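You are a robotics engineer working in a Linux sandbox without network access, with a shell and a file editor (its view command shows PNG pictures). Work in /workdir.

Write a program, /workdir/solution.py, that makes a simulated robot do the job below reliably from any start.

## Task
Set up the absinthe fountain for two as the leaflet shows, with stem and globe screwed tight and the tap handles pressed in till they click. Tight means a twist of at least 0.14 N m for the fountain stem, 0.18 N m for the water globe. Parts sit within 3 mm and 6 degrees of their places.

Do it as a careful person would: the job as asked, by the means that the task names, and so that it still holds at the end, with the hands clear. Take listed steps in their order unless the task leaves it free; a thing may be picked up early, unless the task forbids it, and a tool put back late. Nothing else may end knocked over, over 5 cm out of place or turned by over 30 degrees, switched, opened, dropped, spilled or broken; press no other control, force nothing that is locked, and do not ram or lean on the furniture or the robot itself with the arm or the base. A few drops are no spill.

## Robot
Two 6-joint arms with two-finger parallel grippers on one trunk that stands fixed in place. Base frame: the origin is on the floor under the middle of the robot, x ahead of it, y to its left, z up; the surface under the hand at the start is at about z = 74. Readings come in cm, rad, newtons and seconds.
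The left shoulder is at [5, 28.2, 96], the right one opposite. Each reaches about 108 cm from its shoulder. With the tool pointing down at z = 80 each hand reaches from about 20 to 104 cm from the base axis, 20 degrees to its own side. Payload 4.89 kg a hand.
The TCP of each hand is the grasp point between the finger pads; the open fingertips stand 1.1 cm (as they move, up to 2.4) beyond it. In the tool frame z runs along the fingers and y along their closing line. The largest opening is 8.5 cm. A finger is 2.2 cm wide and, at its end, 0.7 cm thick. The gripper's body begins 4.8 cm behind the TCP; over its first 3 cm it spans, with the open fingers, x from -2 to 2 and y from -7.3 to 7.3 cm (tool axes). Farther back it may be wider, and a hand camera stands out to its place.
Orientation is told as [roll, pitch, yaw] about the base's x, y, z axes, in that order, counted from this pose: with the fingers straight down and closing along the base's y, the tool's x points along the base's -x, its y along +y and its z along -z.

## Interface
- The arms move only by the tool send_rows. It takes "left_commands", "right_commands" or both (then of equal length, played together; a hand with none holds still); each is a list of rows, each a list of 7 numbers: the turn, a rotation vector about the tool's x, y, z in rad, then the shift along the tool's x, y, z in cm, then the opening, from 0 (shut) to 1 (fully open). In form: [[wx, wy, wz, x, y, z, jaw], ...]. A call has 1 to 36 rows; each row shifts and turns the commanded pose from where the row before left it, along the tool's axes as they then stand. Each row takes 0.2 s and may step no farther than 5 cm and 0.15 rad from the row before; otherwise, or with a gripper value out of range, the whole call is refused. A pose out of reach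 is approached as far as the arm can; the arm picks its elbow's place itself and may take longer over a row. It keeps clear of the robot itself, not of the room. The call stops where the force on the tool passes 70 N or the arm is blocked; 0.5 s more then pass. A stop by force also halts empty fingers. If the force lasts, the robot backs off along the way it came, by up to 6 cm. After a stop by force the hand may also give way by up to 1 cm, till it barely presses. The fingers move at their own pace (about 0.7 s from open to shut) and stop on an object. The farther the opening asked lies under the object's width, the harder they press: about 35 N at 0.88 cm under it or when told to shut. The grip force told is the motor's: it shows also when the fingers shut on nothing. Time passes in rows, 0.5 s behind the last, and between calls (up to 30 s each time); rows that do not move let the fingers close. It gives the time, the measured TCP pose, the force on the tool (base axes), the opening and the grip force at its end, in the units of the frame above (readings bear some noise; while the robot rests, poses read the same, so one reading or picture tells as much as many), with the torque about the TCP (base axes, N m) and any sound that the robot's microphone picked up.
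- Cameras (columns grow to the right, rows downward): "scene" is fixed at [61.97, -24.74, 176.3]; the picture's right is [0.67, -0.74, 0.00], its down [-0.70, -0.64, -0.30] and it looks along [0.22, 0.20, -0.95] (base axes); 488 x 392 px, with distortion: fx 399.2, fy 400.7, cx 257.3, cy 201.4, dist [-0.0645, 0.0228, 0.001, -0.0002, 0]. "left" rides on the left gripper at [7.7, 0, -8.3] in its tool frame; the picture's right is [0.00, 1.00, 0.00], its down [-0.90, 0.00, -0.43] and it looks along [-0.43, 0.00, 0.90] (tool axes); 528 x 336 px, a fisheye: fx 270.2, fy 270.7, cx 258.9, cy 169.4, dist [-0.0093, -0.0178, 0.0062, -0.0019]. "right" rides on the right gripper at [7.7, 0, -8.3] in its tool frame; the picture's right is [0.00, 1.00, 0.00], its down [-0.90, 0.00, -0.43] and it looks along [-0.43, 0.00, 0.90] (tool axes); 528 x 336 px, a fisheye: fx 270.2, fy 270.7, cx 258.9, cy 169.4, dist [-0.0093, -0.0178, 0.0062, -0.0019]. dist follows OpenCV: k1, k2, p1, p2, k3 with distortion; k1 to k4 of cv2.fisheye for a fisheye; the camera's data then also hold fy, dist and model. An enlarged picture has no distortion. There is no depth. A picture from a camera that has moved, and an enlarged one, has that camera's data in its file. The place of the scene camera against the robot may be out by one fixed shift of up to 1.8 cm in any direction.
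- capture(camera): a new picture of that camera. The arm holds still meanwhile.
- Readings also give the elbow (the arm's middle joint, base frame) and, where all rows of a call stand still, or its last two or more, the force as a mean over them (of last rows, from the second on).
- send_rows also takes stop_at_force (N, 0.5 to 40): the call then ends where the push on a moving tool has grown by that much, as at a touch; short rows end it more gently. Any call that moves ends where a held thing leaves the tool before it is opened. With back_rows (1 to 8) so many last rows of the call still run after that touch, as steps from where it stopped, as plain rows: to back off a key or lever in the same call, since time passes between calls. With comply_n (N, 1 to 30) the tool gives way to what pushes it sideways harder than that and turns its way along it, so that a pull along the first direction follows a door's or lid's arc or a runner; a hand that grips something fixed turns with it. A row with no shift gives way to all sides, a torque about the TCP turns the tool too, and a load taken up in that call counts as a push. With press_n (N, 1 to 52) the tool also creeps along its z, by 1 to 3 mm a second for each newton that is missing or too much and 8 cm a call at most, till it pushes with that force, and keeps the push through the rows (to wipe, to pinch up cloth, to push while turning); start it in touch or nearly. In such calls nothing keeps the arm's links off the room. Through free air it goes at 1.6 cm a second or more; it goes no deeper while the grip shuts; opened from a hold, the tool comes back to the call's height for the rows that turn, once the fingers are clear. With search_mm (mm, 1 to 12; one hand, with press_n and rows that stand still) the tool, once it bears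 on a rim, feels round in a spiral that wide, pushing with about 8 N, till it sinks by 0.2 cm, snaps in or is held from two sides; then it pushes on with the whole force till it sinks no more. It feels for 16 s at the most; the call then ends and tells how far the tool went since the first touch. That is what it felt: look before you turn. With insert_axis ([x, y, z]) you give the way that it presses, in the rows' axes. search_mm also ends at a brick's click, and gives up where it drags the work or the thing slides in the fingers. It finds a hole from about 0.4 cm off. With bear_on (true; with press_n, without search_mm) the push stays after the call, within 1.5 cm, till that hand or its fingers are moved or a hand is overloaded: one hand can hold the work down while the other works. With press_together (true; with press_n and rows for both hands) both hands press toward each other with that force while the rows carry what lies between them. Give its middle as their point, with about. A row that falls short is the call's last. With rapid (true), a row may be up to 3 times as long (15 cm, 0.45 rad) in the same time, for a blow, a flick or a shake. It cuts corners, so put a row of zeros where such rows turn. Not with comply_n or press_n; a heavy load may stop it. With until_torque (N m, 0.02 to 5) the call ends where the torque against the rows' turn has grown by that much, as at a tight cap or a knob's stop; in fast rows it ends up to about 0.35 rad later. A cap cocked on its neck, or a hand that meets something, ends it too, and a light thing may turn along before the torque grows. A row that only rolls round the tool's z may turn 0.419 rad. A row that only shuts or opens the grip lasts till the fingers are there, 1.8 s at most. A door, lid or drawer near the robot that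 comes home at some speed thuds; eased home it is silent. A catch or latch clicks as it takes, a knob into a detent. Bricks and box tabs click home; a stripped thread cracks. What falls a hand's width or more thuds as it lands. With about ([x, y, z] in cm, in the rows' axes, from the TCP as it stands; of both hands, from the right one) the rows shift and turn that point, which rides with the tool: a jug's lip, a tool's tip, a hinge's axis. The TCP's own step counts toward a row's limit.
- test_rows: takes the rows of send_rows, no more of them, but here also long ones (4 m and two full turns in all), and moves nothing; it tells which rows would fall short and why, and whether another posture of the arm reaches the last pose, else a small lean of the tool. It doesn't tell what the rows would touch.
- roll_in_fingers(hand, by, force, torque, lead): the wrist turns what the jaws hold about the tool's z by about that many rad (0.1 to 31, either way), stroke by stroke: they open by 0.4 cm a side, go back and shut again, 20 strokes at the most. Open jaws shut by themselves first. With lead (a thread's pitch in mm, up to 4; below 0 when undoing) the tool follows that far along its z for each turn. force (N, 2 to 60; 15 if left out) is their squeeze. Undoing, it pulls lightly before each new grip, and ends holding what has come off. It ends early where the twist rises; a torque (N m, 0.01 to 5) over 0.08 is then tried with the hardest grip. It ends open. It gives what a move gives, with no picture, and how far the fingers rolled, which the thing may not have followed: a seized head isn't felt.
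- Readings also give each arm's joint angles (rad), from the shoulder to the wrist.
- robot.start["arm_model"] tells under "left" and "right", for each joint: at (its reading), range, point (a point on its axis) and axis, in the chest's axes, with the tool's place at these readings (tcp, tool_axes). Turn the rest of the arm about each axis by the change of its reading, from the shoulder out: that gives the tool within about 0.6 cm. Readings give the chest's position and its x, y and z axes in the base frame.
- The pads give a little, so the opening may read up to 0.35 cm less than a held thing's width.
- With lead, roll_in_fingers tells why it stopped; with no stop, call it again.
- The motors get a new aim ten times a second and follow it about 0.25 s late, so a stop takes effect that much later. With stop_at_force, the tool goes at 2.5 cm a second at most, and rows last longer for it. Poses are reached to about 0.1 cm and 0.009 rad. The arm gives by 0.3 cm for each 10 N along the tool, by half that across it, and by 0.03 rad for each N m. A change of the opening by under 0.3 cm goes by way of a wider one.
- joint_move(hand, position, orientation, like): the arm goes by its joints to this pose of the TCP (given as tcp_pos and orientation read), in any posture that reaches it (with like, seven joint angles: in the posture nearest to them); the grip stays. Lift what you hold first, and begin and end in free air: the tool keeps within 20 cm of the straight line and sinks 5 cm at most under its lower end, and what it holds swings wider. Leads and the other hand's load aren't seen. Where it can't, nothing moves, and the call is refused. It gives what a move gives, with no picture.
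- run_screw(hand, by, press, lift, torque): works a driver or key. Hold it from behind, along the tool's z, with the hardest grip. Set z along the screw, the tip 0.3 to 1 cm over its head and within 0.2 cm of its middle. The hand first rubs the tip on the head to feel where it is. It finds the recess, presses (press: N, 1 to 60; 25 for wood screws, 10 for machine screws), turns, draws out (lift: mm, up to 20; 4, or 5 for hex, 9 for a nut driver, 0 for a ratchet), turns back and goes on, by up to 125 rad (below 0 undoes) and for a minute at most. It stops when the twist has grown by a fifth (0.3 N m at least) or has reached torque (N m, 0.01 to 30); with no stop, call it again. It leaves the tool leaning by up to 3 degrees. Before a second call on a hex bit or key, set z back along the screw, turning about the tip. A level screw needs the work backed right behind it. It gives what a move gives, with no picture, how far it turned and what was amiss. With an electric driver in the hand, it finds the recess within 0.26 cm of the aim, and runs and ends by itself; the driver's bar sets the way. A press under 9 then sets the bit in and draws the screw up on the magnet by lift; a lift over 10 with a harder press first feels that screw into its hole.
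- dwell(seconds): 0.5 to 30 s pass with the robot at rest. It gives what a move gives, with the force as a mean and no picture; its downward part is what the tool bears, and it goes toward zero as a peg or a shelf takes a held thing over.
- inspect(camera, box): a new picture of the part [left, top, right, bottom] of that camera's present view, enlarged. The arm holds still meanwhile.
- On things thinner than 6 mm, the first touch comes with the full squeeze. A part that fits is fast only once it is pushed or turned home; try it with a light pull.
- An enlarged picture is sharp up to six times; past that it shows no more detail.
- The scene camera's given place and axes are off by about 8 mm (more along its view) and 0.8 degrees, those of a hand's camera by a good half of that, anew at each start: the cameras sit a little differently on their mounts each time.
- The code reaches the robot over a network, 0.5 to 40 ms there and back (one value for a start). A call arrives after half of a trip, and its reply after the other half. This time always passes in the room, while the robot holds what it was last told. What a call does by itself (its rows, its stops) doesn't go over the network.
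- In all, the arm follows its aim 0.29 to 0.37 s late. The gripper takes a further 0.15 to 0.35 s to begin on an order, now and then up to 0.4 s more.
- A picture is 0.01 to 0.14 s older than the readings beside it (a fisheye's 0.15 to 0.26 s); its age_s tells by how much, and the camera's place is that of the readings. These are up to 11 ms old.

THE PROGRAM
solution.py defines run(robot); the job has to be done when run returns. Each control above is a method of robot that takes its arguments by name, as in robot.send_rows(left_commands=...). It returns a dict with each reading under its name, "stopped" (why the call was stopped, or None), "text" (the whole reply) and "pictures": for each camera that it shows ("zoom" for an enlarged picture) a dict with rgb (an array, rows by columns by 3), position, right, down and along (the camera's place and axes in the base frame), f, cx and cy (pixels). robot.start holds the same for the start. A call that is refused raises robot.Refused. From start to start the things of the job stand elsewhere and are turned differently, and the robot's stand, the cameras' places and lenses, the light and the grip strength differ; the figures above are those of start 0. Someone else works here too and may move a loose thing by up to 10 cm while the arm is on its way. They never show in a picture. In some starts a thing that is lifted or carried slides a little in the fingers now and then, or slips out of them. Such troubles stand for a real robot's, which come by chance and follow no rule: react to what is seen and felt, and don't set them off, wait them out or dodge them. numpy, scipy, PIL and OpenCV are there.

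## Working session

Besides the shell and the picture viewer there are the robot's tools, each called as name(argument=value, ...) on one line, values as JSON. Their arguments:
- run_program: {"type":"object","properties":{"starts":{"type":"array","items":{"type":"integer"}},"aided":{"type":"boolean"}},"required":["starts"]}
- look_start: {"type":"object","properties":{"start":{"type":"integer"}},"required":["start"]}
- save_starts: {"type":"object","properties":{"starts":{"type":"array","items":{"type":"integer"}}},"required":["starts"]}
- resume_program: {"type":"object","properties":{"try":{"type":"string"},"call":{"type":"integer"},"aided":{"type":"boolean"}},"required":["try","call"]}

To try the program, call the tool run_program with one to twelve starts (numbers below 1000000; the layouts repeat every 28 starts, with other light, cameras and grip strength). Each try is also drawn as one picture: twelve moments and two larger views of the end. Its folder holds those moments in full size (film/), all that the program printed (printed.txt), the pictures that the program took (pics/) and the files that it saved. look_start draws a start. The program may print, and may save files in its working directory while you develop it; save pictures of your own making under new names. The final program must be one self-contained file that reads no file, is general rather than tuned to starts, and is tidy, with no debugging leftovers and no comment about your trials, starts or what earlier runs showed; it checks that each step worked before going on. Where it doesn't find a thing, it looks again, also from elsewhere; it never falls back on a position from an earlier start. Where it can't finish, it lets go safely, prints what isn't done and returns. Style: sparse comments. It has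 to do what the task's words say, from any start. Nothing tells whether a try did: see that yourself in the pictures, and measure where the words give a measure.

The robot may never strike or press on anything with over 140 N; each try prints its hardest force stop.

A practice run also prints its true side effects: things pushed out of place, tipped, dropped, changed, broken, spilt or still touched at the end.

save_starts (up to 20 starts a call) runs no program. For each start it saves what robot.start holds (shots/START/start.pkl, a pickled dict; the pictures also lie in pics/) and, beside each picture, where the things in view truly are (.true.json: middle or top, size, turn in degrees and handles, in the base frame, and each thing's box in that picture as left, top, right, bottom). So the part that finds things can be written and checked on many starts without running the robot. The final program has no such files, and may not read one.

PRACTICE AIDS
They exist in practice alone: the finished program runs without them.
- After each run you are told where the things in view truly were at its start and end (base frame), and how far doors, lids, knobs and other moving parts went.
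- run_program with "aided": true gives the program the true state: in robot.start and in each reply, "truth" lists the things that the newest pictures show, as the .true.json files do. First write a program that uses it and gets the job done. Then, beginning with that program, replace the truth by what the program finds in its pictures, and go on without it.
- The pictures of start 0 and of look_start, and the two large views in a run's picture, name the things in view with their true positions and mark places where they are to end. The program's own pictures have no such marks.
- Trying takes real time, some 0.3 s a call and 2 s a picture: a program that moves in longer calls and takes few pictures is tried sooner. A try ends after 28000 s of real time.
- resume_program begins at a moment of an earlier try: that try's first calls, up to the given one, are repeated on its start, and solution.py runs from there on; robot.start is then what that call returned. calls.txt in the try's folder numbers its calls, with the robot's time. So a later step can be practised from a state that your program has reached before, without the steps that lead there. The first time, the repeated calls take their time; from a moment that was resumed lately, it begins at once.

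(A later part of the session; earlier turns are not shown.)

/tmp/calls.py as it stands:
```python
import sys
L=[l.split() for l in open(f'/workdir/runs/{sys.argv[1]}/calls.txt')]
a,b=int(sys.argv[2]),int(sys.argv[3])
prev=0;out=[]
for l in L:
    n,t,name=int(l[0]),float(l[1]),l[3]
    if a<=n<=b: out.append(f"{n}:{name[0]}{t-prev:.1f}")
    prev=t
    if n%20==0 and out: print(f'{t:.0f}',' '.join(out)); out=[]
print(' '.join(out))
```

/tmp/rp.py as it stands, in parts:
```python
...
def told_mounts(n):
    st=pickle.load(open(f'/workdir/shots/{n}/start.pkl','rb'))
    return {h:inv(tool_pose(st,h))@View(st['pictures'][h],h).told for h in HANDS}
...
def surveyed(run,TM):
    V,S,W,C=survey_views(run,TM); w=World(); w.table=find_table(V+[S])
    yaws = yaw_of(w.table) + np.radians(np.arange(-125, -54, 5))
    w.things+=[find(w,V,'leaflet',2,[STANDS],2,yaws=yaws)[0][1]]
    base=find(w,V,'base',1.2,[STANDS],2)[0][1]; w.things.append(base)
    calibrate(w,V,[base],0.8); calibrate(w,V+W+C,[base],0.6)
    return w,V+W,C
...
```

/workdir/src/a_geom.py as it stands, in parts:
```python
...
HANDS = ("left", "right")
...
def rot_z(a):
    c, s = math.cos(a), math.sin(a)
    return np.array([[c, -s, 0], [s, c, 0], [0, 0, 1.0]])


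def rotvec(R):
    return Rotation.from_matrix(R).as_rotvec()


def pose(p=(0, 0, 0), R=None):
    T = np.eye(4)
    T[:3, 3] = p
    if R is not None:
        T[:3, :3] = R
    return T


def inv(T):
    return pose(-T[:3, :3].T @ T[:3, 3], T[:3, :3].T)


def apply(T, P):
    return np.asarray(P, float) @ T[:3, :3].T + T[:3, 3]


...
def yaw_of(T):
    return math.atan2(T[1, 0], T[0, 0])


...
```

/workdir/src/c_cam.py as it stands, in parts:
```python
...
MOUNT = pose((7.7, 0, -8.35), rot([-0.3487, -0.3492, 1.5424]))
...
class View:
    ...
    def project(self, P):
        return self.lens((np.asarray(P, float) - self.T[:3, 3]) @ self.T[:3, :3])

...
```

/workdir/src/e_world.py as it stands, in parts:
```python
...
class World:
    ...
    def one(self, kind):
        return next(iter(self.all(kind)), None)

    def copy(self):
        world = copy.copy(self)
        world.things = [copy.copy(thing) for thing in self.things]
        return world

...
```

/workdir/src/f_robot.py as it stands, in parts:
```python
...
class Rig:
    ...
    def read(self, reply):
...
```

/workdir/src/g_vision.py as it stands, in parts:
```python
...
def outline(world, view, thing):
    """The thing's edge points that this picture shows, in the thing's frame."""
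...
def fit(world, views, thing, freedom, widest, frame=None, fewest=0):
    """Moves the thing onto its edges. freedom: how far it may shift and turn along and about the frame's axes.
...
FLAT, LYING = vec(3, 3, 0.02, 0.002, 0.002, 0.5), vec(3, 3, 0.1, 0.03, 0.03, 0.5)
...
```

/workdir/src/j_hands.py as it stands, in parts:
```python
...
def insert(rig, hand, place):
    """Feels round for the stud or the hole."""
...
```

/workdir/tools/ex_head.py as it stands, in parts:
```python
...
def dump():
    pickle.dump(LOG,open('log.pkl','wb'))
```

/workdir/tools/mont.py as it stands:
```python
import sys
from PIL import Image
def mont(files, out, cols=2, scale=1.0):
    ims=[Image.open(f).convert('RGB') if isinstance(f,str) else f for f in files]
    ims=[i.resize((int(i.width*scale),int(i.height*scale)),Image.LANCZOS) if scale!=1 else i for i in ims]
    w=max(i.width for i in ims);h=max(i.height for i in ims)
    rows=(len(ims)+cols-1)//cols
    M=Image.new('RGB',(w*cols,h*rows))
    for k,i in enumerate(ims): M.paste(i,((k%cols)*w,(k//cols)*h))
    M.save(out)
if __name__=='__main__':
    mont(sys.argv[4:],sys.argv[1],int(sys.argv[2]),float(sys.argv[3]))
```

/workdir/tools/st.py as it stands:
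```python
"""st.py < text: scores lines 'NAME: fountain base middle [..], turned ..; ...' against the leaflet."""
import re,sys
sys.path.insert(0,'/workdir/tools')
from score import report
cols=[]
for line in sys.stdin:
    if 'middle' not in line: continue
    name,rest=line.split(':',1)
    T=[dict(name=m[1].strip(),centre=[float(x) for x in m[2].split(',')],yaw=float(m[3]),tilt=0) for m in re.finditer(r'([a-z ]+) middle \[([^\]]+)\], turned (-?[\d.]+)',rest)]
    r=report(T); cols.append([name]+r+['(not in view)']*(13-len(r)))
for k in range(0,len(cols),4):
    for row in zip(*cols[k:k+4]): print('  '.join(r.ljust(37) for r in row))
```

```bash
cd /workdir; python tools/st.py <<'E'
54: fountain base middle [84.3, 6.3, 76.6], turned 90.0 degrees; tap crossbar middle [84.3, 6.2, 94.1], turned 92.0 degrees; ice basket middle [84.3, 6.4, 107.7], turned 6.0 degrees; fountain lid middle [84.3, 6.3, 110.9], turned -24.0 degrees; absinthe glass middle [84.3, 16.0, 81.1], turned -131.0 degrees; slotted spoon middle [86.9, 16.0, 86.5], turned 1.0 degrees; sugar cube middle [84.1, 16.0, 87.4], turned -179.0 degrees; absinthe glass middle [84.3, -3.4, 81.1], turned 179.0 degrees; slotted spoon middle [87.1, -3.4, 86.5], turned 1.0 degrees; sugar cube middle [84.4, -3.5, 87.4], turned 1.0 degrees; fountain stem middle [84.3, 6.3, 87.2], turned 31.0 degrees; tap handle middle [84.1, 12.6, 95.5], turned -88.0 degrees; tap handle middle [84.4, -0.2, 95.5], turned 91.0 degrees; water globe middle [84.3, 6.3, 102.0], turned 44.0 degrees
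55: fountain base middle [92.1, 3.3, 76.6], turned 93.0 degrees; tap crossbar middle [92.1, 3.2, 94.1], turned -88.0 degrees; ice basket middle [92.0, 3.3, 107.7], turned 133.0 degrees; fountain lid middle [92.0, 3.3, 110.9], turned -22.0 degrees; absinthe glass middle [92.5, -6.4, 81.1], turned 101.0 degrees; slotted spoon middle [94.3, 13.2, 86.5], turned 3.0 degrees; sugar cube middle [91.6, 13.0, 87.4], turned -89.0 degrees; absinthe glass middle [91.6, 13.1, 81.1], turned 172.0 degrees; slotted spoon middle [95.2, -6.2, 86.5], turned 3.0 degrees; sugar cube middle [92.5, -6.3, 87.4], turned 3.0 degrees; fountain stem middle [92.1, 3.3, 87.2], turned 32.0 degrees; tap handle middle [91.8, 9.6, 95.5], turned -88.0 degrees; tap handle middle [92.4, -3.2, 95.5], turned 92.0 degrees; water globe middle [92.1, 3.3, 102.0], turned 13.0 degrees
58: fountain base middle [88.0, 8.0, 76.6], turned -90.0 degrees; tap crossbar middle [88.0, 7.9, 94.1], turned 91.0 degrees; ice basket middle [88.0, 8.0, 107.7], turned 134.0 degrees; fountain lid middle [88.1, 8.0, 110.9], turned -72.0 degrees; absinthe glass middle [88.0, 17.7, 81.1], turned 94.0 degrees; slotted spoon middle [85.4, 17.7, 86.5], turned 180.0 degrees; sugar cube middle [87.8, -1.7, 87.4], turned 89.0 degrees; absinthe glass middle [87.9, -1.6, 81.1], turned 148.0 degrees; slotted spoon middle [85.2, -1.7, 86.5], turned 180.0 degrees; sugar cube middle [88.1, 17.7, 87.4], turned -1.0 degrees; fountain stem middle [88.0, 8.0, 87.2], turned 26.0 degrees; tap handle middle [88.1, 1.5, 95.5], turned 92.0 degrees; tap handle middle [87.9, 14.3, 95.5], turned -89.0 degrees; water globe middle [88.0, 8.0, 102.0], turned -43.0 degrees
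59: fountain base middle [85.0, -3.9, 76.6], turned -86.0 degrees; tap crossbar middle [85.0, -4.0, 94.1], turned 94.0 degrees; ice basket middle [85.0, -3.9, 107.7], turned 173.0 degrees; fountain lid middle [85.1, -3.9, 110.9], turned 21.0 degrees; absinthe glass middle [85.7, -13.5, 81.1], turned 150.0 degrees; slotted spoon middle [81.7, 5.5, 86.5], turned -176.0 degrees; sugar cube middle [85.5, -13.6, 87.4], turned 94.0 degrees; absinthe glass middle [84.3, 5.7, 81.1], turned 20.0 degrees; slotted spoon middle [83.0, -13.8, 86.5], turned -176.0 degrees; sugar cube middle [84.2, 5.8, 87.4], turned 95.0 degrees; fountain stem middle [85.0, -4.0, 87.2], turned 54.0 degrees; tap handle middle [84.6, 2.3, 95.5], turned -86.0 degrees; tap handle middle [85.4, -10.4, 95.5], turned 96.0 degrees; water globe middle [85.0, -4.0, 102.0], turned -59.0 degrees
61: fountain base middle [83.5, 6.0, 76.6], turned -97.0 degrees; tap crossbar middle [83.4, 6.0, 94.1], turned 83.0 degrees; ice basket middle [83.5, 6.1, 107.7], turned 35.0 degrees; fountain lid middle [83.5, 6.2, 110.9], turned -62.0 degrees; absinthe glass middle [82.3, -3.5, 81.1], turned -112.0 degrees; slotted spoon middle [84.9, -3.9, 86.5], turned -7.0 degrees; sugar cube middle [82.3, -3.5, 87.4], turned -5.0 degrees; absinthe glass middle [84.6, 15.7, 81.1], turned -144.0 degrees; slotted spoon middle [87.2, 15.4, 86.5], turned -6.0 degrees; sugar cube middle [84.6, 15.7, 87.4], turned -8.0 degrees; fountain stem middle [83.5, 6.0, 87.2], turned 22.0 degrees; tap handle middle [82.7, -0.4, 95.5], turned 83.0 degrees; tap handle middle [84.2, 12.3, 95.5], turned -105.0 degrees; water globe middle [83.5, 6.0, 102.0], turned 9.0 degrees
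62: fountain base middle [95.4, 4.6, 76.6], turned 76.0 degrees; tap crossbar middle [95.4, 4.6, 94.1], turned -103.0 degrees; ice basket middle [95.3, 4.6, 107.7], turned -150.0 degrees; fountain lid middle [95.3, 4.7, 110.9], turned -81.0 degrees; absinthe glass middle [93.2, -4.9, 81.1], turned -143.0 degrees; slotted spoon middle [95.8, -5.6, 86.5], turned -13.0 degrees; absinthe glass middle [97.7, 13.9, 81.1], turned 121.0 degrees; slotted spoon middle [100.4, 13.3, 86.5], turned -14.0 degrees; sugar cube middle [93.1, -4.8, 87.4], turned -14.0 degrees; fountain stem middle [95.4, 4.6, 87.2], turned 2.0 degrees; tap handle middle [96.8, 10.8, 95.5], turned -105.0 degrees; tap handle middle [93.9, -1.6, 95.5], turned 82.0 degrees; water globe middle [95.4, 4.6, 102.0], turned 166.0 degrees
E
python /tmp/calls.py 039_start61 130 400
python - <<'E'
import os
run='039_start61'
N=sorted((f[:-5] for f in os.listdir(f'/workdir/runs/{run}/pics') if f.endswith('.json') and 'true' not in f),key=lambda f:int(f.split('_')[0]))
L=[l.split() for l in open(f'/workdir/runs/{run}/calls.txt')]
print(' '.join(f'{n}@{c}' for n,c in zip([n for n in N if not n.startswith('000')],[int(l[0]) for l in L if l[3] in('capture','inspect')]) if 130<c<420))
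E
```

```text
54                                     55                                     58                                     59                                   
stem    0.00  0.00  0.00 |0.00    0 0  stem    0.00  0.00  0.00 |0.00    0 0  stem    0.00  0.00  0.00 |0.00    0 0  stem    0.10 -0.01  0.00 |0.10    0 0
crossb -0.10 -0.00  0.00 |0.10    2 0  crossb -0.10  0.01  0.00 |0.10   -1 0  crossb  0.10 -0.00  0.00 |0.10    1 0  crossb  0.10 -0.01  0.00 |0.10    0 0
handle -0.10 -0.10  0.00 |0.14    1 0  handle -0.11  0.04  0.00 |0.11   -1 0  handle  0.10 -0.10  0.00 |0.14    1 0  handle  0.19  0.03  0.00 |0.19    0 0
handle -0.10  0.20  0.00 |0.22    2 0  handle -0.09 -0.03  0.00 |0.10   -1 0  handle  0.10  0.10  0.00 |0.14    2 0  handle  0.11 -0.05  0.00 |0.12    2 0
globe   0.00  0.00  0.00 |0.00    0 0  globe   0.00  0.00  0.00 |0.00    0 0  globe   0.00  0.00  0.00 |0.00    0 0  globe   0.10 -0.01  0.00 |0.10    0 0
basket  0.10  0.00  0.00 |0.10    0 0  basket  0.01  0.10  0.00 |0.10    0 0  basket  0.00  0.00  0.00 |0.00    0 0  basket  0.00  0.00  0.00 |0.00    0 0
lid     0.00  0.00  0.00 |0.00    0 0  lid     0.01  0.10  0.00 |0.10    0 0  lid     0.00  0.10  0.00 |0.10    0 0  lid     0.01  0.10  0.00 |0.10    0 0
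glass   0.00 -0.00  0.00 |0.00    0 0  glass  -0.01  0.11  0.00 |0.11    0 0  glass   0.00  0.00  0.00 |0.00    0 0  glass   0.07 -0.03  0.00 |0.08    0 0
glass   0.00  0.00  0.00 |0.00    0 0  glass   0.11 -0.01  0.00 |0.11    0 0  glass  -0.10 -0.10  0.00 |0.14    0 0  glass  -0.07  0.03  0.00 |0.08    0 0
spoon   0.00 -0.15  0.00 |0.15    1 0  spoon   0.05  0.05  0.00 |0.07    0 0  spoon   0.00  0.05  0.00 |0.05    0 0  spoon   0.09  0.01  0.00 |0.09    0 0
spoon   0.00  0.05  0.00 |0.05    1 0  spoon   0.07 -0.07  0.00 |0.10    0 0  spoon   0.00 -0.15  0.00 |0.15    0 0  spoon   0.04 -0.04  0.00 |0.05    0 0
cube   -0.10 -0.10  0.00 |0.14    1 0  cube    0.09  0.10  0.00 |0.14    0 0  cube    0.00  0.10  0.00 |0.10   -1 0  cube   -0.03 -0.12  0.00 |0.13    1 0
cube    0.00  0.20  0.00 |0.20    1 0  cube    0.01 -0.01  0.00 |0.02   -2 0  cube    0.00 -0.20  0.00 |0.20   -1 0  cube    0.01 -0.18  0.00 |0.18    0 0
61                                     62                                   
stem    0.00  0.00  0.00 |0.00    0 0  stem    0.00  0.00  0.00 |0.00    0 0
crossb  0.01 -0.10  0.00 |0.10    0 0  crossb  0.00  0.00  0.00 |0.00    1 0
handle  0.06 -0.07  0.00 |0.10   -8 0  handle  0.02 -0.04  0.00 |0.05    6 0
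handle  0.05 -0.01  0.00 |0.05    0 0  handle -0.05  0.14  0.00 |0.15   -1 0
globe   0.00  0.00  0.00 |0.00    0 0  globe   0.00  0.00  0.00 |0.00    0 0
basket -0.10 -0.01  0.00 |0.10    0 0  basket -0.02  0.10  0.00 |0.10    0 0
lid    -0.20 -0.02  0.00 |0.20    0 0  lid     0.07  0.12  0.00 |0.14    0 0
glass  -0.06 -0.09  0.00 |0.11    0 0  glass  -0.05 -0.16  0.00 |0.17    0 0
glass  -0.12 -0.03  0.00 |0.13    0 0  glass  -0.12  0.02  0.00 |0.12    0 0
spoon  -0.08  5.18  0.00 |5.18! -179 0  spoon  -0.10 -0.21  0.00 |0.23    1 0
spoon  -0.04  5.25  0.00 |5.25! -180 0  spoon  -0.05 -0.10  0.00 |0.11    0 0
cube   -0.06 -0.09  0.00 |0.11   -1 0  cube    0.02 -0.04  0.00 |0.05    0 0
cube   -0.12 -0.03  0.00 |0.13    2 0  (not in view)                        
327 130:s1.3 131:s1.3 132:c0.0 133:i0.0 134:s1.4 135:s1.3 136:s1.3 137:s2.8 138:s1.2 139:s1.3 140:s5.1
400 141:s7.5 142:s2.1 143:s4.9 144:s1.3 145:s1.2 146:s7.5 147:s1.7 148:s4.9 149:s1.3 150:s1.4 151:s7.5 152:s1.3 153:s4.9 154:s1.2 155:s1.5 156:s7.5 157:s1.7 158:s4.9 159:s1.6 160:s7.5
471 161:s1.7 162:s4.9 163:s1.5 164:s7.4 165:s1.5 166:s4.9 167:s1.5 168:s7.4 169:s1.5 170:s4.9 171:s1.3 172:s1.5 173:s7.4 174:s1.7 175:s4.9 176:s1.5 177:s7.5 178:s1.2 179:s4.9 180:s1.3
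504 181:s7.5 182:s1.5 183:s4.8 184:s1.3 185:s1.5 186:s4.6 187:s0.9 188:s0.9 189:s0.8 190:s0.9 191:s0.9 192:s0.9 193:s0.8 194:s0.9 195:s1.0 196:s0.9 197:s0.9 198:s0.8 199:s0.9 200:s0.9
534 201:s0.8 202:s0.9 203:s0.9 204:s0.9 205:s0.9 206:s0.8 207:s0.9 208:s0.9 209:s0.9 210:s1.9 211:s4.0 212:s4.7 213:s1.3 214:c0.0 215:c0.1 216:i0.0 217:i0.1 218:s4.7 219:s4.5 220:i0.1
577 221:c0.0 222:s4.3 223:s4.5 224:c0.0 225:c0.0 226:i0.1 227:i0.0 228:s5.0 229:i0.0 230:s4.0 231:s1.3 232:s1.3 233:s1.5 234:s2.4 235:s8.0 236:s2.3 237:s6.4 238:i0.0 239:i0.1 240:s1.8
612 241:i0.0 242:i0.1 243:s1.7 244:s1.2 245:s1.8 246:s1.3 247:s1.5 248:s1.3 249:s2.7 250:s1.2 251:s1.8 252:s1.3 253:s2.9 254:s1.3 255:s3.1 256:s1.3 257:s3.0 258:s8.0 259:i0.0 260:i0.1
648 261:s1.6 262:s1.3 263:s1.7 264:s1.3 265:s1.3 266:s1.3 267:s1.3 268:s1.3 269:s1.8 270:s1.3 271:s7.5 272:s1.3 273:s1.7 274:s1.3 275:s1.9 276:s1.3 277:s1.4 278:s1.2 279:s3.9 280:i0.1
686 281:i0.0 282:s5.4 283:s4.1 284:s1.5 285:c0.0 286:c0.1 287:i0.0 288:i0.0 289:s5.5 290:i0.1 291:s3.9 292:s1.3 293:s1.2 294:s1.3 295:s2.5 296:s4.5 297:s4.4 298:i0.0 299:i0.1 300:s1.8
720 301:s1.3 302:i0.1 303:i0.0 304:s1.7 305:s6.1 306:s1.5 307:s1.2 308:s4.1 309:i0.1 310:i0.0 311:s4.0 312:s4.3 313:s1.7 314:c0.0 315:c0.1 316:i0.0 317:i0.1 318:s3.8 319:s4.6 320:i0.0
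758 321:i0.0 322:s3.9 323:s4.7 324:c0.0 325:c0.1 326:i0.0 327:i0.1 328:s5.4 329:i0.1 330:s3.9 331:s1.3 332:s1.5 333:s2.4 334:s7.2 335:s3.8 336:i0.0 337:i0.1 338:s1.8 339:s1.2 340:i0.1
796 341:i0.0 342:s1.7 343:s1.2 344:s5.5 345:s1.3 346:s4.1 347:i0.1 348:i0.0 349:s3.8 350:s4.5 351:s1.7 352:c0.0 353:c0.1 354:i0.0 355:i0.1 356:s4.9 357:s4.4 358:i0.0 359:i0.0 360:s4.8
838 361:s4.3 362:s4.5 363:i0.1 364:s3.7 365:s1.3 366:s1.2 367:s1.7 368:s3.7 369:s1.5 370:s3.9 371:i0.0 372:i0.1 373:s4.6 374:s4.5 375:s1.2 376:c0.1 377:c0.0 378:i0.1 379:i0.0 380:s5.0
875 381:i0.1 382:s4.0 383:s1.3 384:s1.2 385:s1.5 386:s2.5 387:s5.4 388:s4.3 389:c0.1 390:i0.0 391:s2.5 392:s1.3 393:c0.0 394:i0.1 395:s2.2 396:s1.8 397:s1.3 398:s1.4 399:s1.3 400:s5.3

163_left@132 164_zoom@133 253_left@214 254_right@215 255_zoom@216 256_zoom@217 260_zoom@220 261_right@221 264_left@224 265_right@225 266_zoom@226 267_zoom@227 269_zoom@229 279_zoom@238 280_zoom@239 282_zoom@241 283_zoom@242 301_zoom@259 302_zoom@260 323_zoom@280 324_zoom@281 328_left@285 329_right@286 330_zoom@287 331_zoom@288 333_zoom@290 342_zoom@298 343_zoom@299 346_zoom@302 347_zoom@303 353_zoom@309 354_zoom@310 359_left@314 360_right@315 361_zoom@316 362_zoom@317 365_zoom@320 366_zoom@321 369_left@324 370_right@325 371_zoom@326 372_zoom@327 374_zoom@329 382_zoom@336 383_zoom@337 386_zoom@340 387_zoom@341 393_zoom@347 394_zoom@348 398_left@352 399_right@353 400_zoom@354 401_zoom@355 405_zoom@358 406_zoom@359 410_zoom@363 418_zoom@371 419_zoom@372 424_left@376 425_right@377 426_zoom@378 427_zoom@379 429_zoom@381 437_left@389 438_zoom@390 441_left@393 442_zoom@394 450_left@401 451_zoom@402
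```

View /workdir/runs/039_start61/film.png

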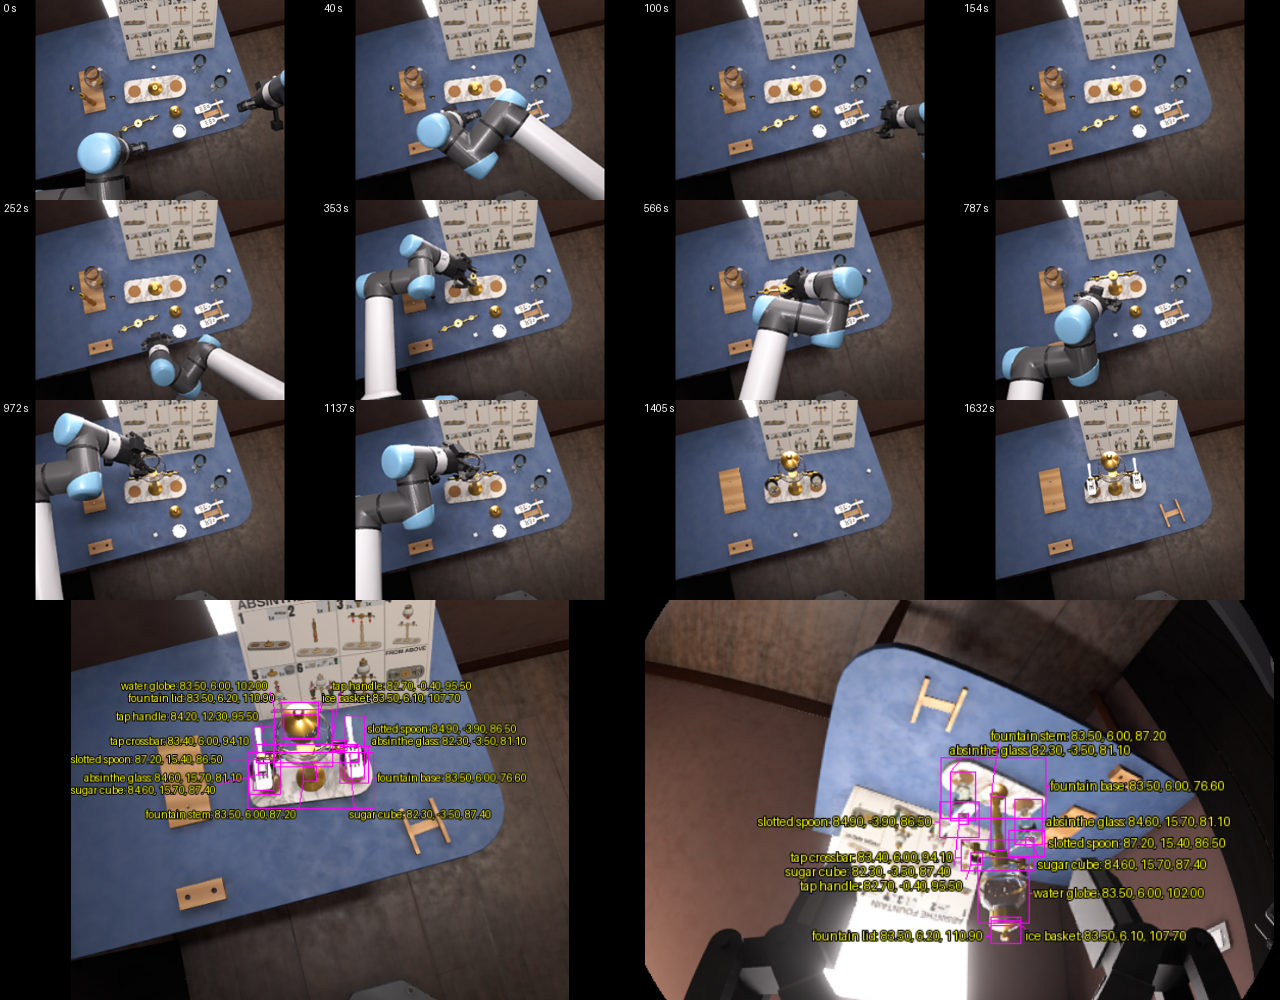

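```bash
cd /workdir; cat src/h_survey.py; P=runs/039_start61/pics; python tools/mont.py view/h61.png 4 0.72 $P/333_zoom.png $P/342_zoom.png $P/343_zoom.png $P/346_zoom.png $P/347_zoom.png $P/353_zoom.png $P/354_zoom.png $P/365_zoom.png $P/366_zoom.png $P/386_zoom.png $P/387_zoom.png $P/393_zoom.png; ls shots
```

```text
# ---------------------------------------------------------------- looking round

RAISED = TABLE_Z + 1.2
STANDS, ON_STAND = (0, 0, TABLE_Z), (0, 0, RAISED)
# The grid step for a search; the tilts about x and y and heights at which a thing is laid out; those it may fall into.
RESTS = {
    "board": (1, [STANDS], []),
    "drying block": (0.7, [STANDS], []),
    "basket": (0.5, [STANDS], [(82, 0, TABLE_Z), (180, 0, TABLE_Z)]),
    "lid": (0.5, [STANDS], [(127, 0, TABLE_Z)]),
    "stem": (0.5, [ON_STAND, STANDS], [(90, 0, TABLE_Z)]),
    "glass": (0.5, [STANDS], [(88, 0, TABLE_Z)]),
    "spoon": (0.6, [ON_STAND], [STANDS]),
    "spoon rest": (0.7, [STANDS], []),
    "bar": (0.5, [STANDS], [(90, 0, TABLE_Z), (180, 0, TABLE_Z)]),
    "globe": (1, [STANDS, ON_STAND, (54, 0, TABLE_Z), (71, 0, TABLE_Z)], []),
    "sugar": (0.4, [STANDS], []),
    "handle": (0.4, [STANDS], [(106, 0, TABLE_Z), (0, 68, TABLE_Z)]),
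}
PAIRS = ("glass", "spoon", "sugar", "handle")
FURNITURE = ("board", "drying block", "spoon rest")


def home(hand):
    return pose((41, 23.5 * side_of(hand), 124), tool_axes(-0.42 * side_of(hand), 0.45))


def go_home(rig, hands=HANDS):
    away = [hand for hand in hands if norm(rig.arms[hand].T[:3, 3] - home(hand)[:3, 3]) > 1]
    away.sort(key=lambda hand: rig.arms[hand].T[0, 3])
    for hand in [hand for hand in away if not rig.reach(hand, home(hand), rig.world)]:
        rig.travel(hand, home(hand))
    for arm in (rig.arms[hand] for hand in hands):
        if arm.opening < FULL_OPENING:
            rig.jaws(arm.hand, FULL_OPENING)


def vantage(rig, world, hand, target, ranges, dip, eyes=(), skip=()):
    """Takes a hand to where its camera looks down at a point by about dip, and from another side than the eyes."""
    poses, q = world.viewpoints(hand, target, ranges, skip, range(-8, 90, 12))
    sight = target - (poses @ MOUNT)[:, :3, 3]
    far = np.linalg.norm(sight, axis=1)
    cost = far / 30 + 2 * np.abs(sight[:, 2] / far + math.sin(dip)) + 0.3 * np.abs(q - rig.arms[hand].joints()).max(1)
    if len(eyes) and len(poses):
        cost -= 2.5 * np.linalg.norm(np.cross(unit(sight)[:, None], unit(target - eyes)), axis=-1).min(1)
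    return any(rig.reach(hand, poses[k], world.but(arms_apart=1.5)) for k in np.argsort(cost)[:12:3])


def freedom_of(thing):
    return LYING if thing.lies() else FLAT


def on_floors(world, cells):
    """The cells, each raised to the plate or board that it lies over."""
    for floor in (thing for thing in world.things if thing.kind in FLOORS):
        plate = floor.shape.solids[0]
        over = polygon_distance(apply(inv(floor.T), cells), plate.corners) < 0
        cells = cells + np.outer(over, plate.z1 * UP)
    return cells


def find(world, views, kind, step, rests, count, centre=None, reach=0.0, yaws=None):
    """Likely things of a kind with how well they match, the best first."""
    shape, cells, rough = SHAPES[kind], table_cells(world, step, centre, reach), []
    views = [view.without(world.things) for view in views]
    floors = on_floors(world, cells)
    for x, y, z in rests:
        spots = cells if z > TABLE_Z else floors[floors[:, 2] == 0] if centre is None else floors
        rough += candidates(world, views, kind, resting(shape, (rad(x), rad(y), 0), z), spots, step, count, yaws)
    found = []
    for score, T in sorted(rough, key=lambda c: -c[0])[:count + len(rests) - 1]:
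        thing = Thing(kind, T)
        found.append((0.65 * fit(world, views, thing, freedom_of(thing), 0.6 * step) + 0.35 * score, thing))
    return sorted(found, key=lambda f: -f[0])


def sweep(rig, x, y):
    """Both hands go to mirrored places high over the table and take a picture."""
    rig.follow({hand: between(arm.aim, pose((x, y * side_of(hand), 111), TOOL_DOWN), 3.5, 0.1)
                for hand, arm in rig.arms.items()}, still=3)
    return [rig.capture(hand) for hand in HANDS]


def lay_out(rig, views):
    """Finds the table, the leaflet and the base."""
    world = rig.world
    world.things, world.table = [], find_table(views + [rig.capture("scene")])
    if world.table is None:
        return False
    yaws = yaw_of(world.table) + np.radians(np.arange(-125, -54, 5))
    for kind, step, turns in (("leaflet", 2, yaws), ("base", 1.2, None)):
        world.things += [thing for score, thing in find(world, views, kind, step, [STANDS], 2, yaws=turns)[:1]
                         if score > FAINT]
    return len(world.things) == 2


def tell_ends(world, views, base):
    """Only close pictures show which way round the base stands: its ends differ in their corners alone."""
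    fits = []
    for T in (base.T, base.T @ pose(R=rot_z(math.pi))):
        base.T = T
        fits.append((fit(world, views, base, FLAT, 0.1), base.T))
    base.T = max(fits, key=lambda f: f[0])[1]


def calibrate_on_base(rig, views):
    """Both cameras look at the base from several sides. Returns their wide pictures."""
    world, base = rig.world.but(floor=TABLE_Z + 20), rig.world.one("base")
    calibrate(world, views, [base], 0.8)
    wide, close = [], []
    for hand in HANDS:
        poses, q = world.viewpoints(hand, base.middle(), (30, 35, 40), [base], rolls=(-50, 0, 50))
        order = np.argsort(np.abs(q - rig.arms[hand].joints()).max(1))
        order = order[np.abs(q[order, 5]) < 2]
        poses, q = poses[order], q[order]
        if not len(poses):
            raise Trouble(f"the {hand} hand cannot get near the base")
        for n, k in enumerate(sorted(spread(poses[:, :3, :3].reshape(-1, 9), 4), key=lambda k: q[k, 5])):
            if rig.reach(hand, poses[k], world):
                close.append(rig.zoom(hand, base.skin()))
                if n in (0, 3):
                    wide.append(rig.capture(hand))
        if not rig.reach(hand, home(hand), world):
            raise Trouble(f"there is no free way for the {hand} arm")
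    for view in views:
        view.layers.clear()
    calibrate(world, views + wide + close, [base], 0.6)
    tell_ends(world, close, base)
    calibrate(world, views + wide + close, [base], 0.15)
    return wide


def list_parts(world, views):
    table = Thing("table", world.table)
    if fit(world, views, table, FLAT, 2.0) > FAINT:
        world.table = table.T
    for kind, (step, rests, _) in RESTS.items():
        wanted, doubtful = 2 if kind in PAIRS else 1, []
        for score, thing in find(world, views, kind, step, rests, wanted + 2):
            alone = all(twin.distance(thing.skin(), 0.3).min() > 0.25 for twin in world.all(kind))
            if alone and score < CLEAR:
                doubtful.append(thing.middle())
            elif alone and len(world.all(kind)) < wanted:
                world.things.append(thing)
        if kind not in FURNITURE:
            world.missing += [(kind, hint) for hint in [*doubtful, None, None][:wanted - len(world.all(kind))]]


def survey(rig):
    world = rig.world
    rig.follow({hand: between(arm.aim, pose((*arm.T[:2, 3], 111), TOOL_DOWN), 3, 0.1)
                for hand, arm in rig.arms.items()}, still=0)
    views = sweep(rig, 64, 15) + sweep(rig, 84, 24) + sweep(rig, 44, 22)
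    if not lay_out(rig, views):
        views += sweep(rig, 54, 30) + sweep(rig, 74, 14) + sweep(rig, 44, 26)
        if not lay_out(rig, views):
            raise Trouble("the table with the base and the leaflet was not found")
    list_parts(world, views + calibrate_on_base(rig, views))


def views_of(rig, world, target, ranges, dip, count, shoot):
    """Pictures of a point from several sides, by the nearer hand first."""
    views = []
    for hand in sorted(HANDS, key=lambda hand: norm(arm_foot(hand) - target)):
        if len(views) < count:
            for _ in range(2):
                if vantage(rig, world, hand, target, ranges, dip, np.array([view.T[:3, 3] for view in views])):
                    views.append(shoot(hand))
            rig.reach(hand, home(hand), world)
    return views


def guesses(world, views, kind, centre):
    """How a stray thing may stand, lie or lean near a point: lists of guesses, one for each likely place."""
    step, rests, fallen = RESTS[kind]
    found = find(world, views, kind, step, rests + fallen, 3, centre, 24)
    if found and found[0][0] < 0.4:
        views = [view.without(world.things) for view in views]
        found += [leaning(world, views, thing) for _, thing in found]
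    things = [thing for _, thing in sorted(found, key=lambda f: -f[0])]
    while things:
        near = [t for t in things if norm(t.middle() - things[0].middle()) < t.shape.radius / 2 + 1]
        things = [t for t in things if t not in near]
        yield near[:5]


def overlap(thing, others):
    """How deep a thing reaches into the table or into the others."""
    skin = thing.skin()
    return -min(skin[:, 2].min() - TABLE_Z, *[t.distance(skin, 0.1).min() for t in others], 0)


def matches(world, views, guess):
    """The guess fitted to close pictures, as resting and as leaning on something, with the shares."""
    resting_thing, leaning_thing = copy.copy(guess), copy.copy(guess)
    return [(measure(world, views, resting_thing, freedom_of(guess)), resting_thing),
            (fit(world, views, leaning_thing, LEANING, 0.4) - 0.05, leaning_thing)]


def confirm(rig, world, things):
    """Looks closely at the place of some guesses; returns the one that is borne out, if any."""
    skin = np.vstack([thing.skin() for thing in things])
    views = views_of(rig, world, things[0].middle(), (24, 32, 42), 0.8, 2, lambda hand: rig.zoom(hand, skin))
    if not views:
        return None
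    if things[0].kind == "bar":
        things = things + [Thing("bar", turned(t.T, math.pi * t.T[:3, 0], t.middle())) for t in things[:2]]
    found = [match for guess in things for match in matches(world, views, guess)]
    share, thing = max(found, key=lambda f: f[0])
    if 0.15 < share < 0.42:
        found += matches(world, views, leaning(world, [view.without(world.things) for view in views], thing)[1])
    fixed = [t for t in world.things if t.placed or t.kind not in RESTS]
    found = [(share - 0.1 * (overlap(thing, world.things) > 0.4), thing) for share, thing in found
             if overlap(thing, fixed) < 0.4]
    return max([(CLEAR, None), *found], key=lambda f: f[0])[1]


def search(rig, kind, last):
    """Looks for a thing round where it was last seen, then all over the table."""
    world = rig.world.but(floor=TABLE_Z + SHAPES[kind].box[1, 2] + 1.5)
    areas = list(apply(world.table, [(x, y, 0) for x in (-17, 17) for y in (0, 32, -32)]))
    groups = [areas] if last is None else [[vec(*last[:2], TABLE_Z)], sorted(areas, key=lambda area: norm(area - last))]
    for dip, centre in (look for group in groups for look in itertools.product((1.2, 0.8), group)):
        views = views_of(rig, world, centre, (34, 42, 54), dip, 4, rig.capture)
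        for things in itertools.islice(guesses(world, views, kind, centre), 3) if views else ():
            thing = confirm(rig, world, things)
            if thing is not None:
                return thing
    raise Missing(f"the {kind} was not found")


def carry_along(world, before):
    """The parts on the base have moved as it has."""
    base = world.one("base")
    for thing in world.standing():
        if thing.placed:
            thing.T = base.T @ inv(before) @ thing.T


def check_base(rig, wide):
    """Follows the base where the work, or somebody else, has shifted it."""
    world, base = rig.world, rig.world.one("base")
    views, before = [rig.zoom(hand, base.skin()) for hand in HANDS], base.T
    level = base.T = pose((*before[:2, 3], TABLE_Z), rot_z(yaw_of(before)))
    share = measure(world, views, base, FLAT, widest=0.5)
    if share < 1.5 * FAINT:
        others = world.but(things=[t for t in world.things if t is not base and not t.placed])
        yaws = yaw_of(before) + np.radians(np.arange(-80, 81, 5))
        for _, found in find(others, wide, "base", 1.2, [STANDS], 2, base.middle(), 14, yaws):
            better = fit(others, views, found, FLAT, 0.5)
            if better > share:
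                share, base.T = better, found.T
    if np.abs(base.skin() - apply(level, base.shape.skin)).max() < 0.2:
        base.T = level
    carry_along(world, before)


def is_gone(thing, views):
    """Whether the bare table shows through the place where the thing is taken to be."""
    core = thing.shape.core
    probes = apply(thing.T, core) if core else thing.skin()[spread(thing.skin(), 12)]
    return covered(views, probes, 0.8 if core else 0.3).mean() < 0.35
0
1
10
11
12
13
14
15
16
17
18
19
2
20
21
22
23
24
25
26
27
3
4
43
45
5
6
7
8
88
9
```

View /workdir/view/h61.png

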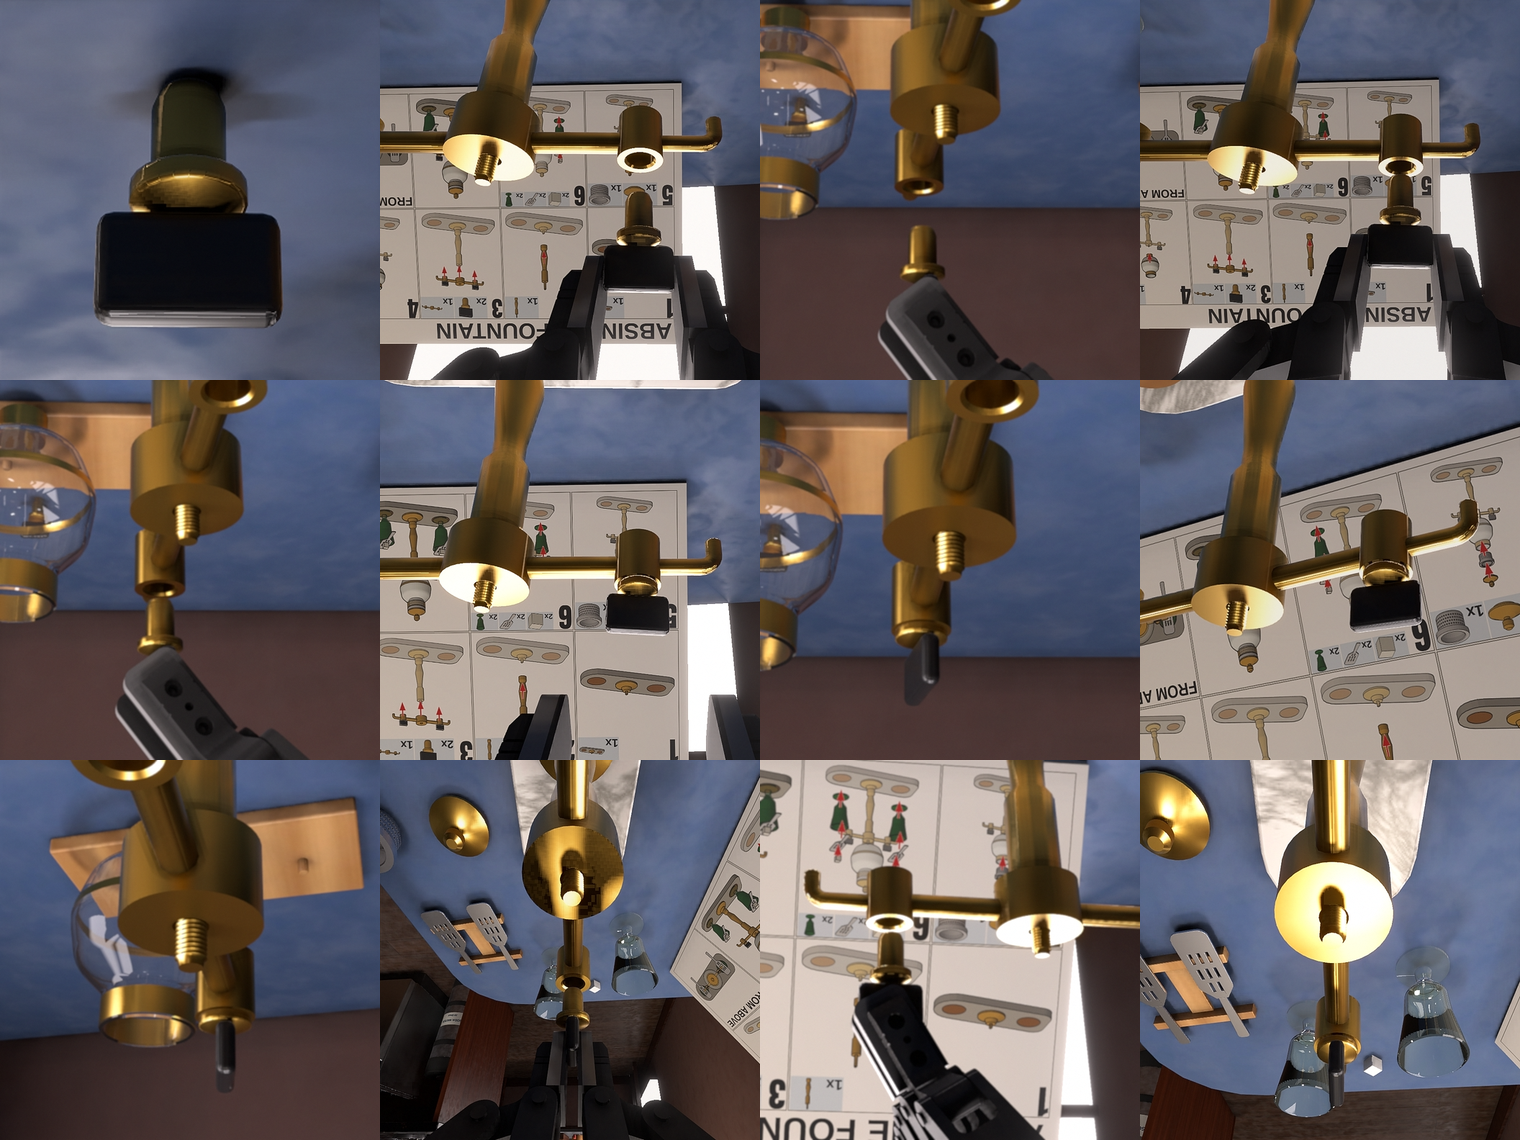

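save_starts(starts=[61,62,54])

```text
shots/61: start.pkl, pics/000_scene.true.json, pics/000_right.true.json, pics/000_left.true.json
shots/62: start.pkl, pics/000_scene.true.json, pics/000_right.true.json, pics/000_left.true.json
shots/54: start.pkl, pics/000_scene.true.json, pics/000_right.true.json, pics/000_left.true.json
```

```bash
cd /workdir; export OMP_NUM_THREADS=1; cat > /tmp/be.py <<'E'
import sys
exec(open('/tmp/rp.py').read())
run,n=sys.argv[1],int(sys.argv[2])
TM=told_mounts(n)
w,V,C=surveyed(run,TM)
base=w.one('base')
print('found',base.T[:3,3].round(2),round(math.degrees(yaw_of(base.T)),1))
T0=base.T
for T in (T0,T0@pose(R=rot_z(math.pi))):
    base.T=T; s=fit(w,C,base,FLAT,0.1); Tf=base.T
    per=[]
    for v in C:
        base.T=Tf; per.append(round(fit(w,[v],base,FLAT,0.1),3))
    print(round(math.degrees(yaw_of(Tf)),1),Tf[:3,3].round(2),round(s,4),per)
base.T=T0
for h in HANDS:
    D=inv(MOUNT)@w.arms[h].mount; print(h,D[:3,3].round(2),np.degrees(rotvec(D[:3,:3])).round(2))
for v in V+C: v.layers.clear()
pickle.dump((w.table,[(t.kind,t.T) for t in w.things],{h:w.arms[h].mount for h in HANDS}),open(f'/tmp/sv{n}.pk','wb'))
ims=[]
for v in C:
    im=np.array(Image.open(f'/workdir/runs/{run}/pics/{v.name}.png').convert('RGB')).copy()
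    for u in v.project(apply(base.T,outline(w,v,base)[0])): cv2.circle(im,(int(round(u[0])),int(round(u[1]))),0,(255,0,0),-1)
    ims.append(Image.fromarray(im))
sys.path.insert(0,'/workdir/tools'); from mont import mont; mont(ims,f'/workdir/view/b{n}.png',4,0.9)
E
(timeout 100 python /tmp/be.py 039_start62 62 > /tmp/be62.txt 2>&1 &) ; timeout 100 python /tmp/be.py 039_start61 61; cat /tmp/be62.txt; sed -n 1,75p src/i_plan.py; grep -n -A8 '"base"\|def plate\|def rounded' src/d_shapes.py | head -60
```

```text
found [83.72  7.93 73.99] 83.1
83.1 [83.71  7.92 74.  ] 0.3242 [np.float64(0.305), np.float64(0.366), np.float64(0.354), np.float64(0.335), np.float64(0.275), np.float64(0.356), np.float64(0.369), np.float64(0.314)]
-96.9 [83.71  7.93 74.  ] 0.2803 [np.float64(0.264), np.float64(0.32), np.float64(0.308), np.float64(0.294), np.float64(0.234), np.float64(0.308), np.float64(0.31), np.float64(0.281)]
left [ 0.17 -0.38 -0.6 ] [0.59 0.08 0.01]
right [-0.2   0.01 -0.05] [ 0.08 -0.5  -0.32]
found [95.12  4.33 74.03] 75.8
75.8 [95.11  4.34 74.03] 0.717 [np.float64(0.655), np.float64(0.703), np.float64(0.741), np.float64(0.76), np.float64(0.709), np.float64(0.709), np.float64(0.715), np.float64(0.72)]
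-104.2 [95.11  4.33 74.05] 0.5949 [np.float64(0.572), np.float64(0.59), np.float64(0.615), np.float64(0.626), np.float64(0.585), np.float64(0.584), np.float64(0.588), np.float64(0.598)]
left [0.22 0.26 0.04] [-0.06  0.12 -0.13]
right [-0.15  0.4   0.38] [-0.28 -0.11  0.1 ]


# ---------------------------------------------------------------- choosing grips

class Hold:
    """Where the pads take a thing: the contact's place and width, and how far past it the pads end.
    down: the pitch along which that is measured; flush: the pads are first lowered onto what it lies on;
    rough: the width is only a bound; frame: the axes, within the thing's own, in which all this is given."""

    def __init__(self, z, width, reach, x=0.0, azimuths=(0,), pitches=(0, 12, *range(22, 87, 8)), squeeze=1.0,
                 play=1.0, liked=35, merit=0.0, down=0, flush=False, rough=False, frame=pose()):
        self.point, self.width, self.flush, self.rough = apply(frame, (x, 0, z)), width, flush, rough
        self.shut, self.open = 0 if rough else max(width - squeeze, 0), min(width + 2 * play, FULL_OPENING)
        self.least = 0.3 if rough else max(self.shut + 0.14, width - 0.45)
        tip = fingertip(width)
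        pad = np.mgrid[-1.1:1.1:23j, 0:0:1j, tip - 3.75:tip:76j].reshape(3, -1).T
        self.grips = []
        for azimuth, pitch, roll in itertools.product(azimuths, pitches, (0, math.pi)):
            R = tool_axes(rad(azimuth), rad(pitch), roll)
            depth = pad @ R.T @ tool_axes(rad(azimuth), rad(down))[:, 2]
            contact = pad[np.abs(depth.max() - depth - reach) < 0.05].mean(0)
            self.grips.append((self, frame @ pose((x, 0, z) - R @ contact, R), merit - 0.02 * abs(pitch - liked)))


HOLDS = {
    "stem": [Hold(13.2, 2.3, 1.6, play=1.3)],
    "bar": [Hold(1.25, 3.35, 1.0, azimuths=(-22.5, 22.5), play=0.95), Hold(1.25, 3.6, 1.0, play=0.8, merit=-2)],
    "handle": [Hold(3.1, 0.6, 0.85, play=0.9, liked=25, merit=1.5), Hold(3.1, 2.54, 0.85, azimuths=(90,), play=0.7)],
    "globe": [Hold(12.6, 5.8, 1.0, pitches=range(14, 105, 8), play=1.35)],
    "basket": [Hold(3.5, 5.8, 0.75, squeeze=0.6, liked=20)],
    "lid": [Hold(3.15, 1.8, 0.95, squeeze=0.7, play=0.8, liked=25)],
    "glass": [Hold(10.2, 5.7, 1.3, squeeze=0.6, play=1.4, liked=50)],
    "spoon": [Hold(0.1, 0.95, 0.8, x=2.4, azimuths=(0, 180), play=0.7, merit=0.3),
              Hold(0.1, 3.4, 0.8, x=-6.3, play=0.6),
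              Hold(0.25, 0.95, 0.1, x=2.4, azimuths=(0, 180), play=0.7, merit=-3, flush=True),
              Hold(0.25, 3.4, 0.1, x=-5.6, play=0.6, merit=-3, flush=True)],
    "sugar": [Hold(0.95, 1.6, 0.7, pitches=(0, 12, 22, 30, *range(36, 87, 4)), squeeze=0.4, play=0.7)],
}
# Further holds for a part that has toppled.
FALLEN_HOLDS = {
    "bar": [Hold(0, 1.0, 0.7, x=3.4, azimuths=(0, 180), pitches=(0, 12, 24), play=0.8, liked=0,
                 frame=pose((0, 0, 1.32), rot([a, 0, 0]))) for a in (math.pi / 2, -math.pi / 2)],
    "handle": [Hold(3.0, 2.54, 0.35, azimuths=(90,), pitches=range(60, 115, 9), down=106, play=0.7),
               Hold(3.1, 0.6, 0.85, pitches=range(32, 100, 9), down=68, play=0.9)],
    "globe": [Hold(0.85, 3.2, 0.9, pitches=range(94, 150, 9), down=180, liked=110, merit=-3)],
}
# Heights over a part's place: where it starts to enter, and where it is let go.
ENTRY = {"stem": HUB_STUD, "bar": STEM_STUD, "handle": PIN, "globe": STEM_STUD - BAR_Z, "basket": BASKET_DEPTH,
         "lid": LID_PLUG}
RELEASE = {"basket": 0.45, "spoon": 0.08, "sugar": 0.08}
LIFT, HOVER = 2.5, 1.5
# Tilts and heights at which a toppled part may be let go: it comes to stand from them, or at least onto its side.
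RIGHTING = {"stem": [(0, 0), (0, 0.8)], "glass": [(0, 0), (0, 0.8)], "bar": [(35, 0), (45, 0), (55, 0)],
            "basket": [(0, 0), (20, 0), (82, 0)], "lid": [(0, 0), (25, 0), (40, 0)]}
# The twist that counts as tight, and that aimed at: more on the stem, or it would turn on with the globe.
TWIST = {"stem": (0.14, 0.33), "globe": (0.18, 0.255)}
# A twist beyond any that the stem's thread holds, how far back from its stop the stem is still tight,
# and how much of a turn the arm's give takes up.
FIRM, STEM_PLAY, WIND_UP = 0.3, rad(8), rad(0.8)
TURN = math.pi / 12


def grips_on(thing):
    holds = HOLDS[thing.kind] + (FALLEN_HOLDS.get(thing.kind, []) if thing.lies() else [])
    return [grip for hold in holds for grip in hold.grips]


def rough_holds(thing, whim):
    """Holds from above across a part, however it lies; the narrowest and most central ones first."""
    skin, azimuths = thing.skin(), np.radians(np.arange(0, 180, 1.5))
    centre, across = skin.mean(0), arm_plane(azimuths)[1]
    spans = across @ (skin - centre).T
    widths, rng = np.ptp(spans, axis=1), np.random.default_rng(round(100 * whim))
    ways = itertools.product(np.roll(range(len(widths)), -widths.argmin())[::10], (0, 0.27, -0.27))
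    for k, aside in sorted(ways, key=lambda way: widths[way[0]] + 8 * abs(way[1]) + whim * rng.normal()):
182:    "base": Shape([
183-        Prism(mirrored(quarter(-11.8, 2.8, 2.7, math.pi) + quarter(9.5, 0.5, 5, math.pi / 2)), 0, 1.8),
184-        Lathe([(3.4, 1.8), (3.4, 2.18), (1.58, 3), (1.2, HUB_Z)], [(3.4, 2.18), (1.58, 3), (1.2, HUB_Z)]),
185-        Lathe([(0.37, HUB_Z), (0.37, HUB_Z + HUB_STUD)]),
186-        *[Lathe([(2.9, 1.8), (2.9, COASTER_Z)], [(2.9, COASTER_Z)], pose((x, 0, 0))) for x in (-COASTER_X, COASTER_X)],
187-    ], step=0.7),
188-    "stem": Shape([
189-        Lathe([(1.2, 0), (1.2, 1.4), (0.8, 2.2), (1.28, 5.1), (0.8, 9.3), (0.8, 10.2), (1.17, 10.8), (1.17, STEM_Z)],
190-              [(1.2, 0), (1.17, STEM_Z)]),
```

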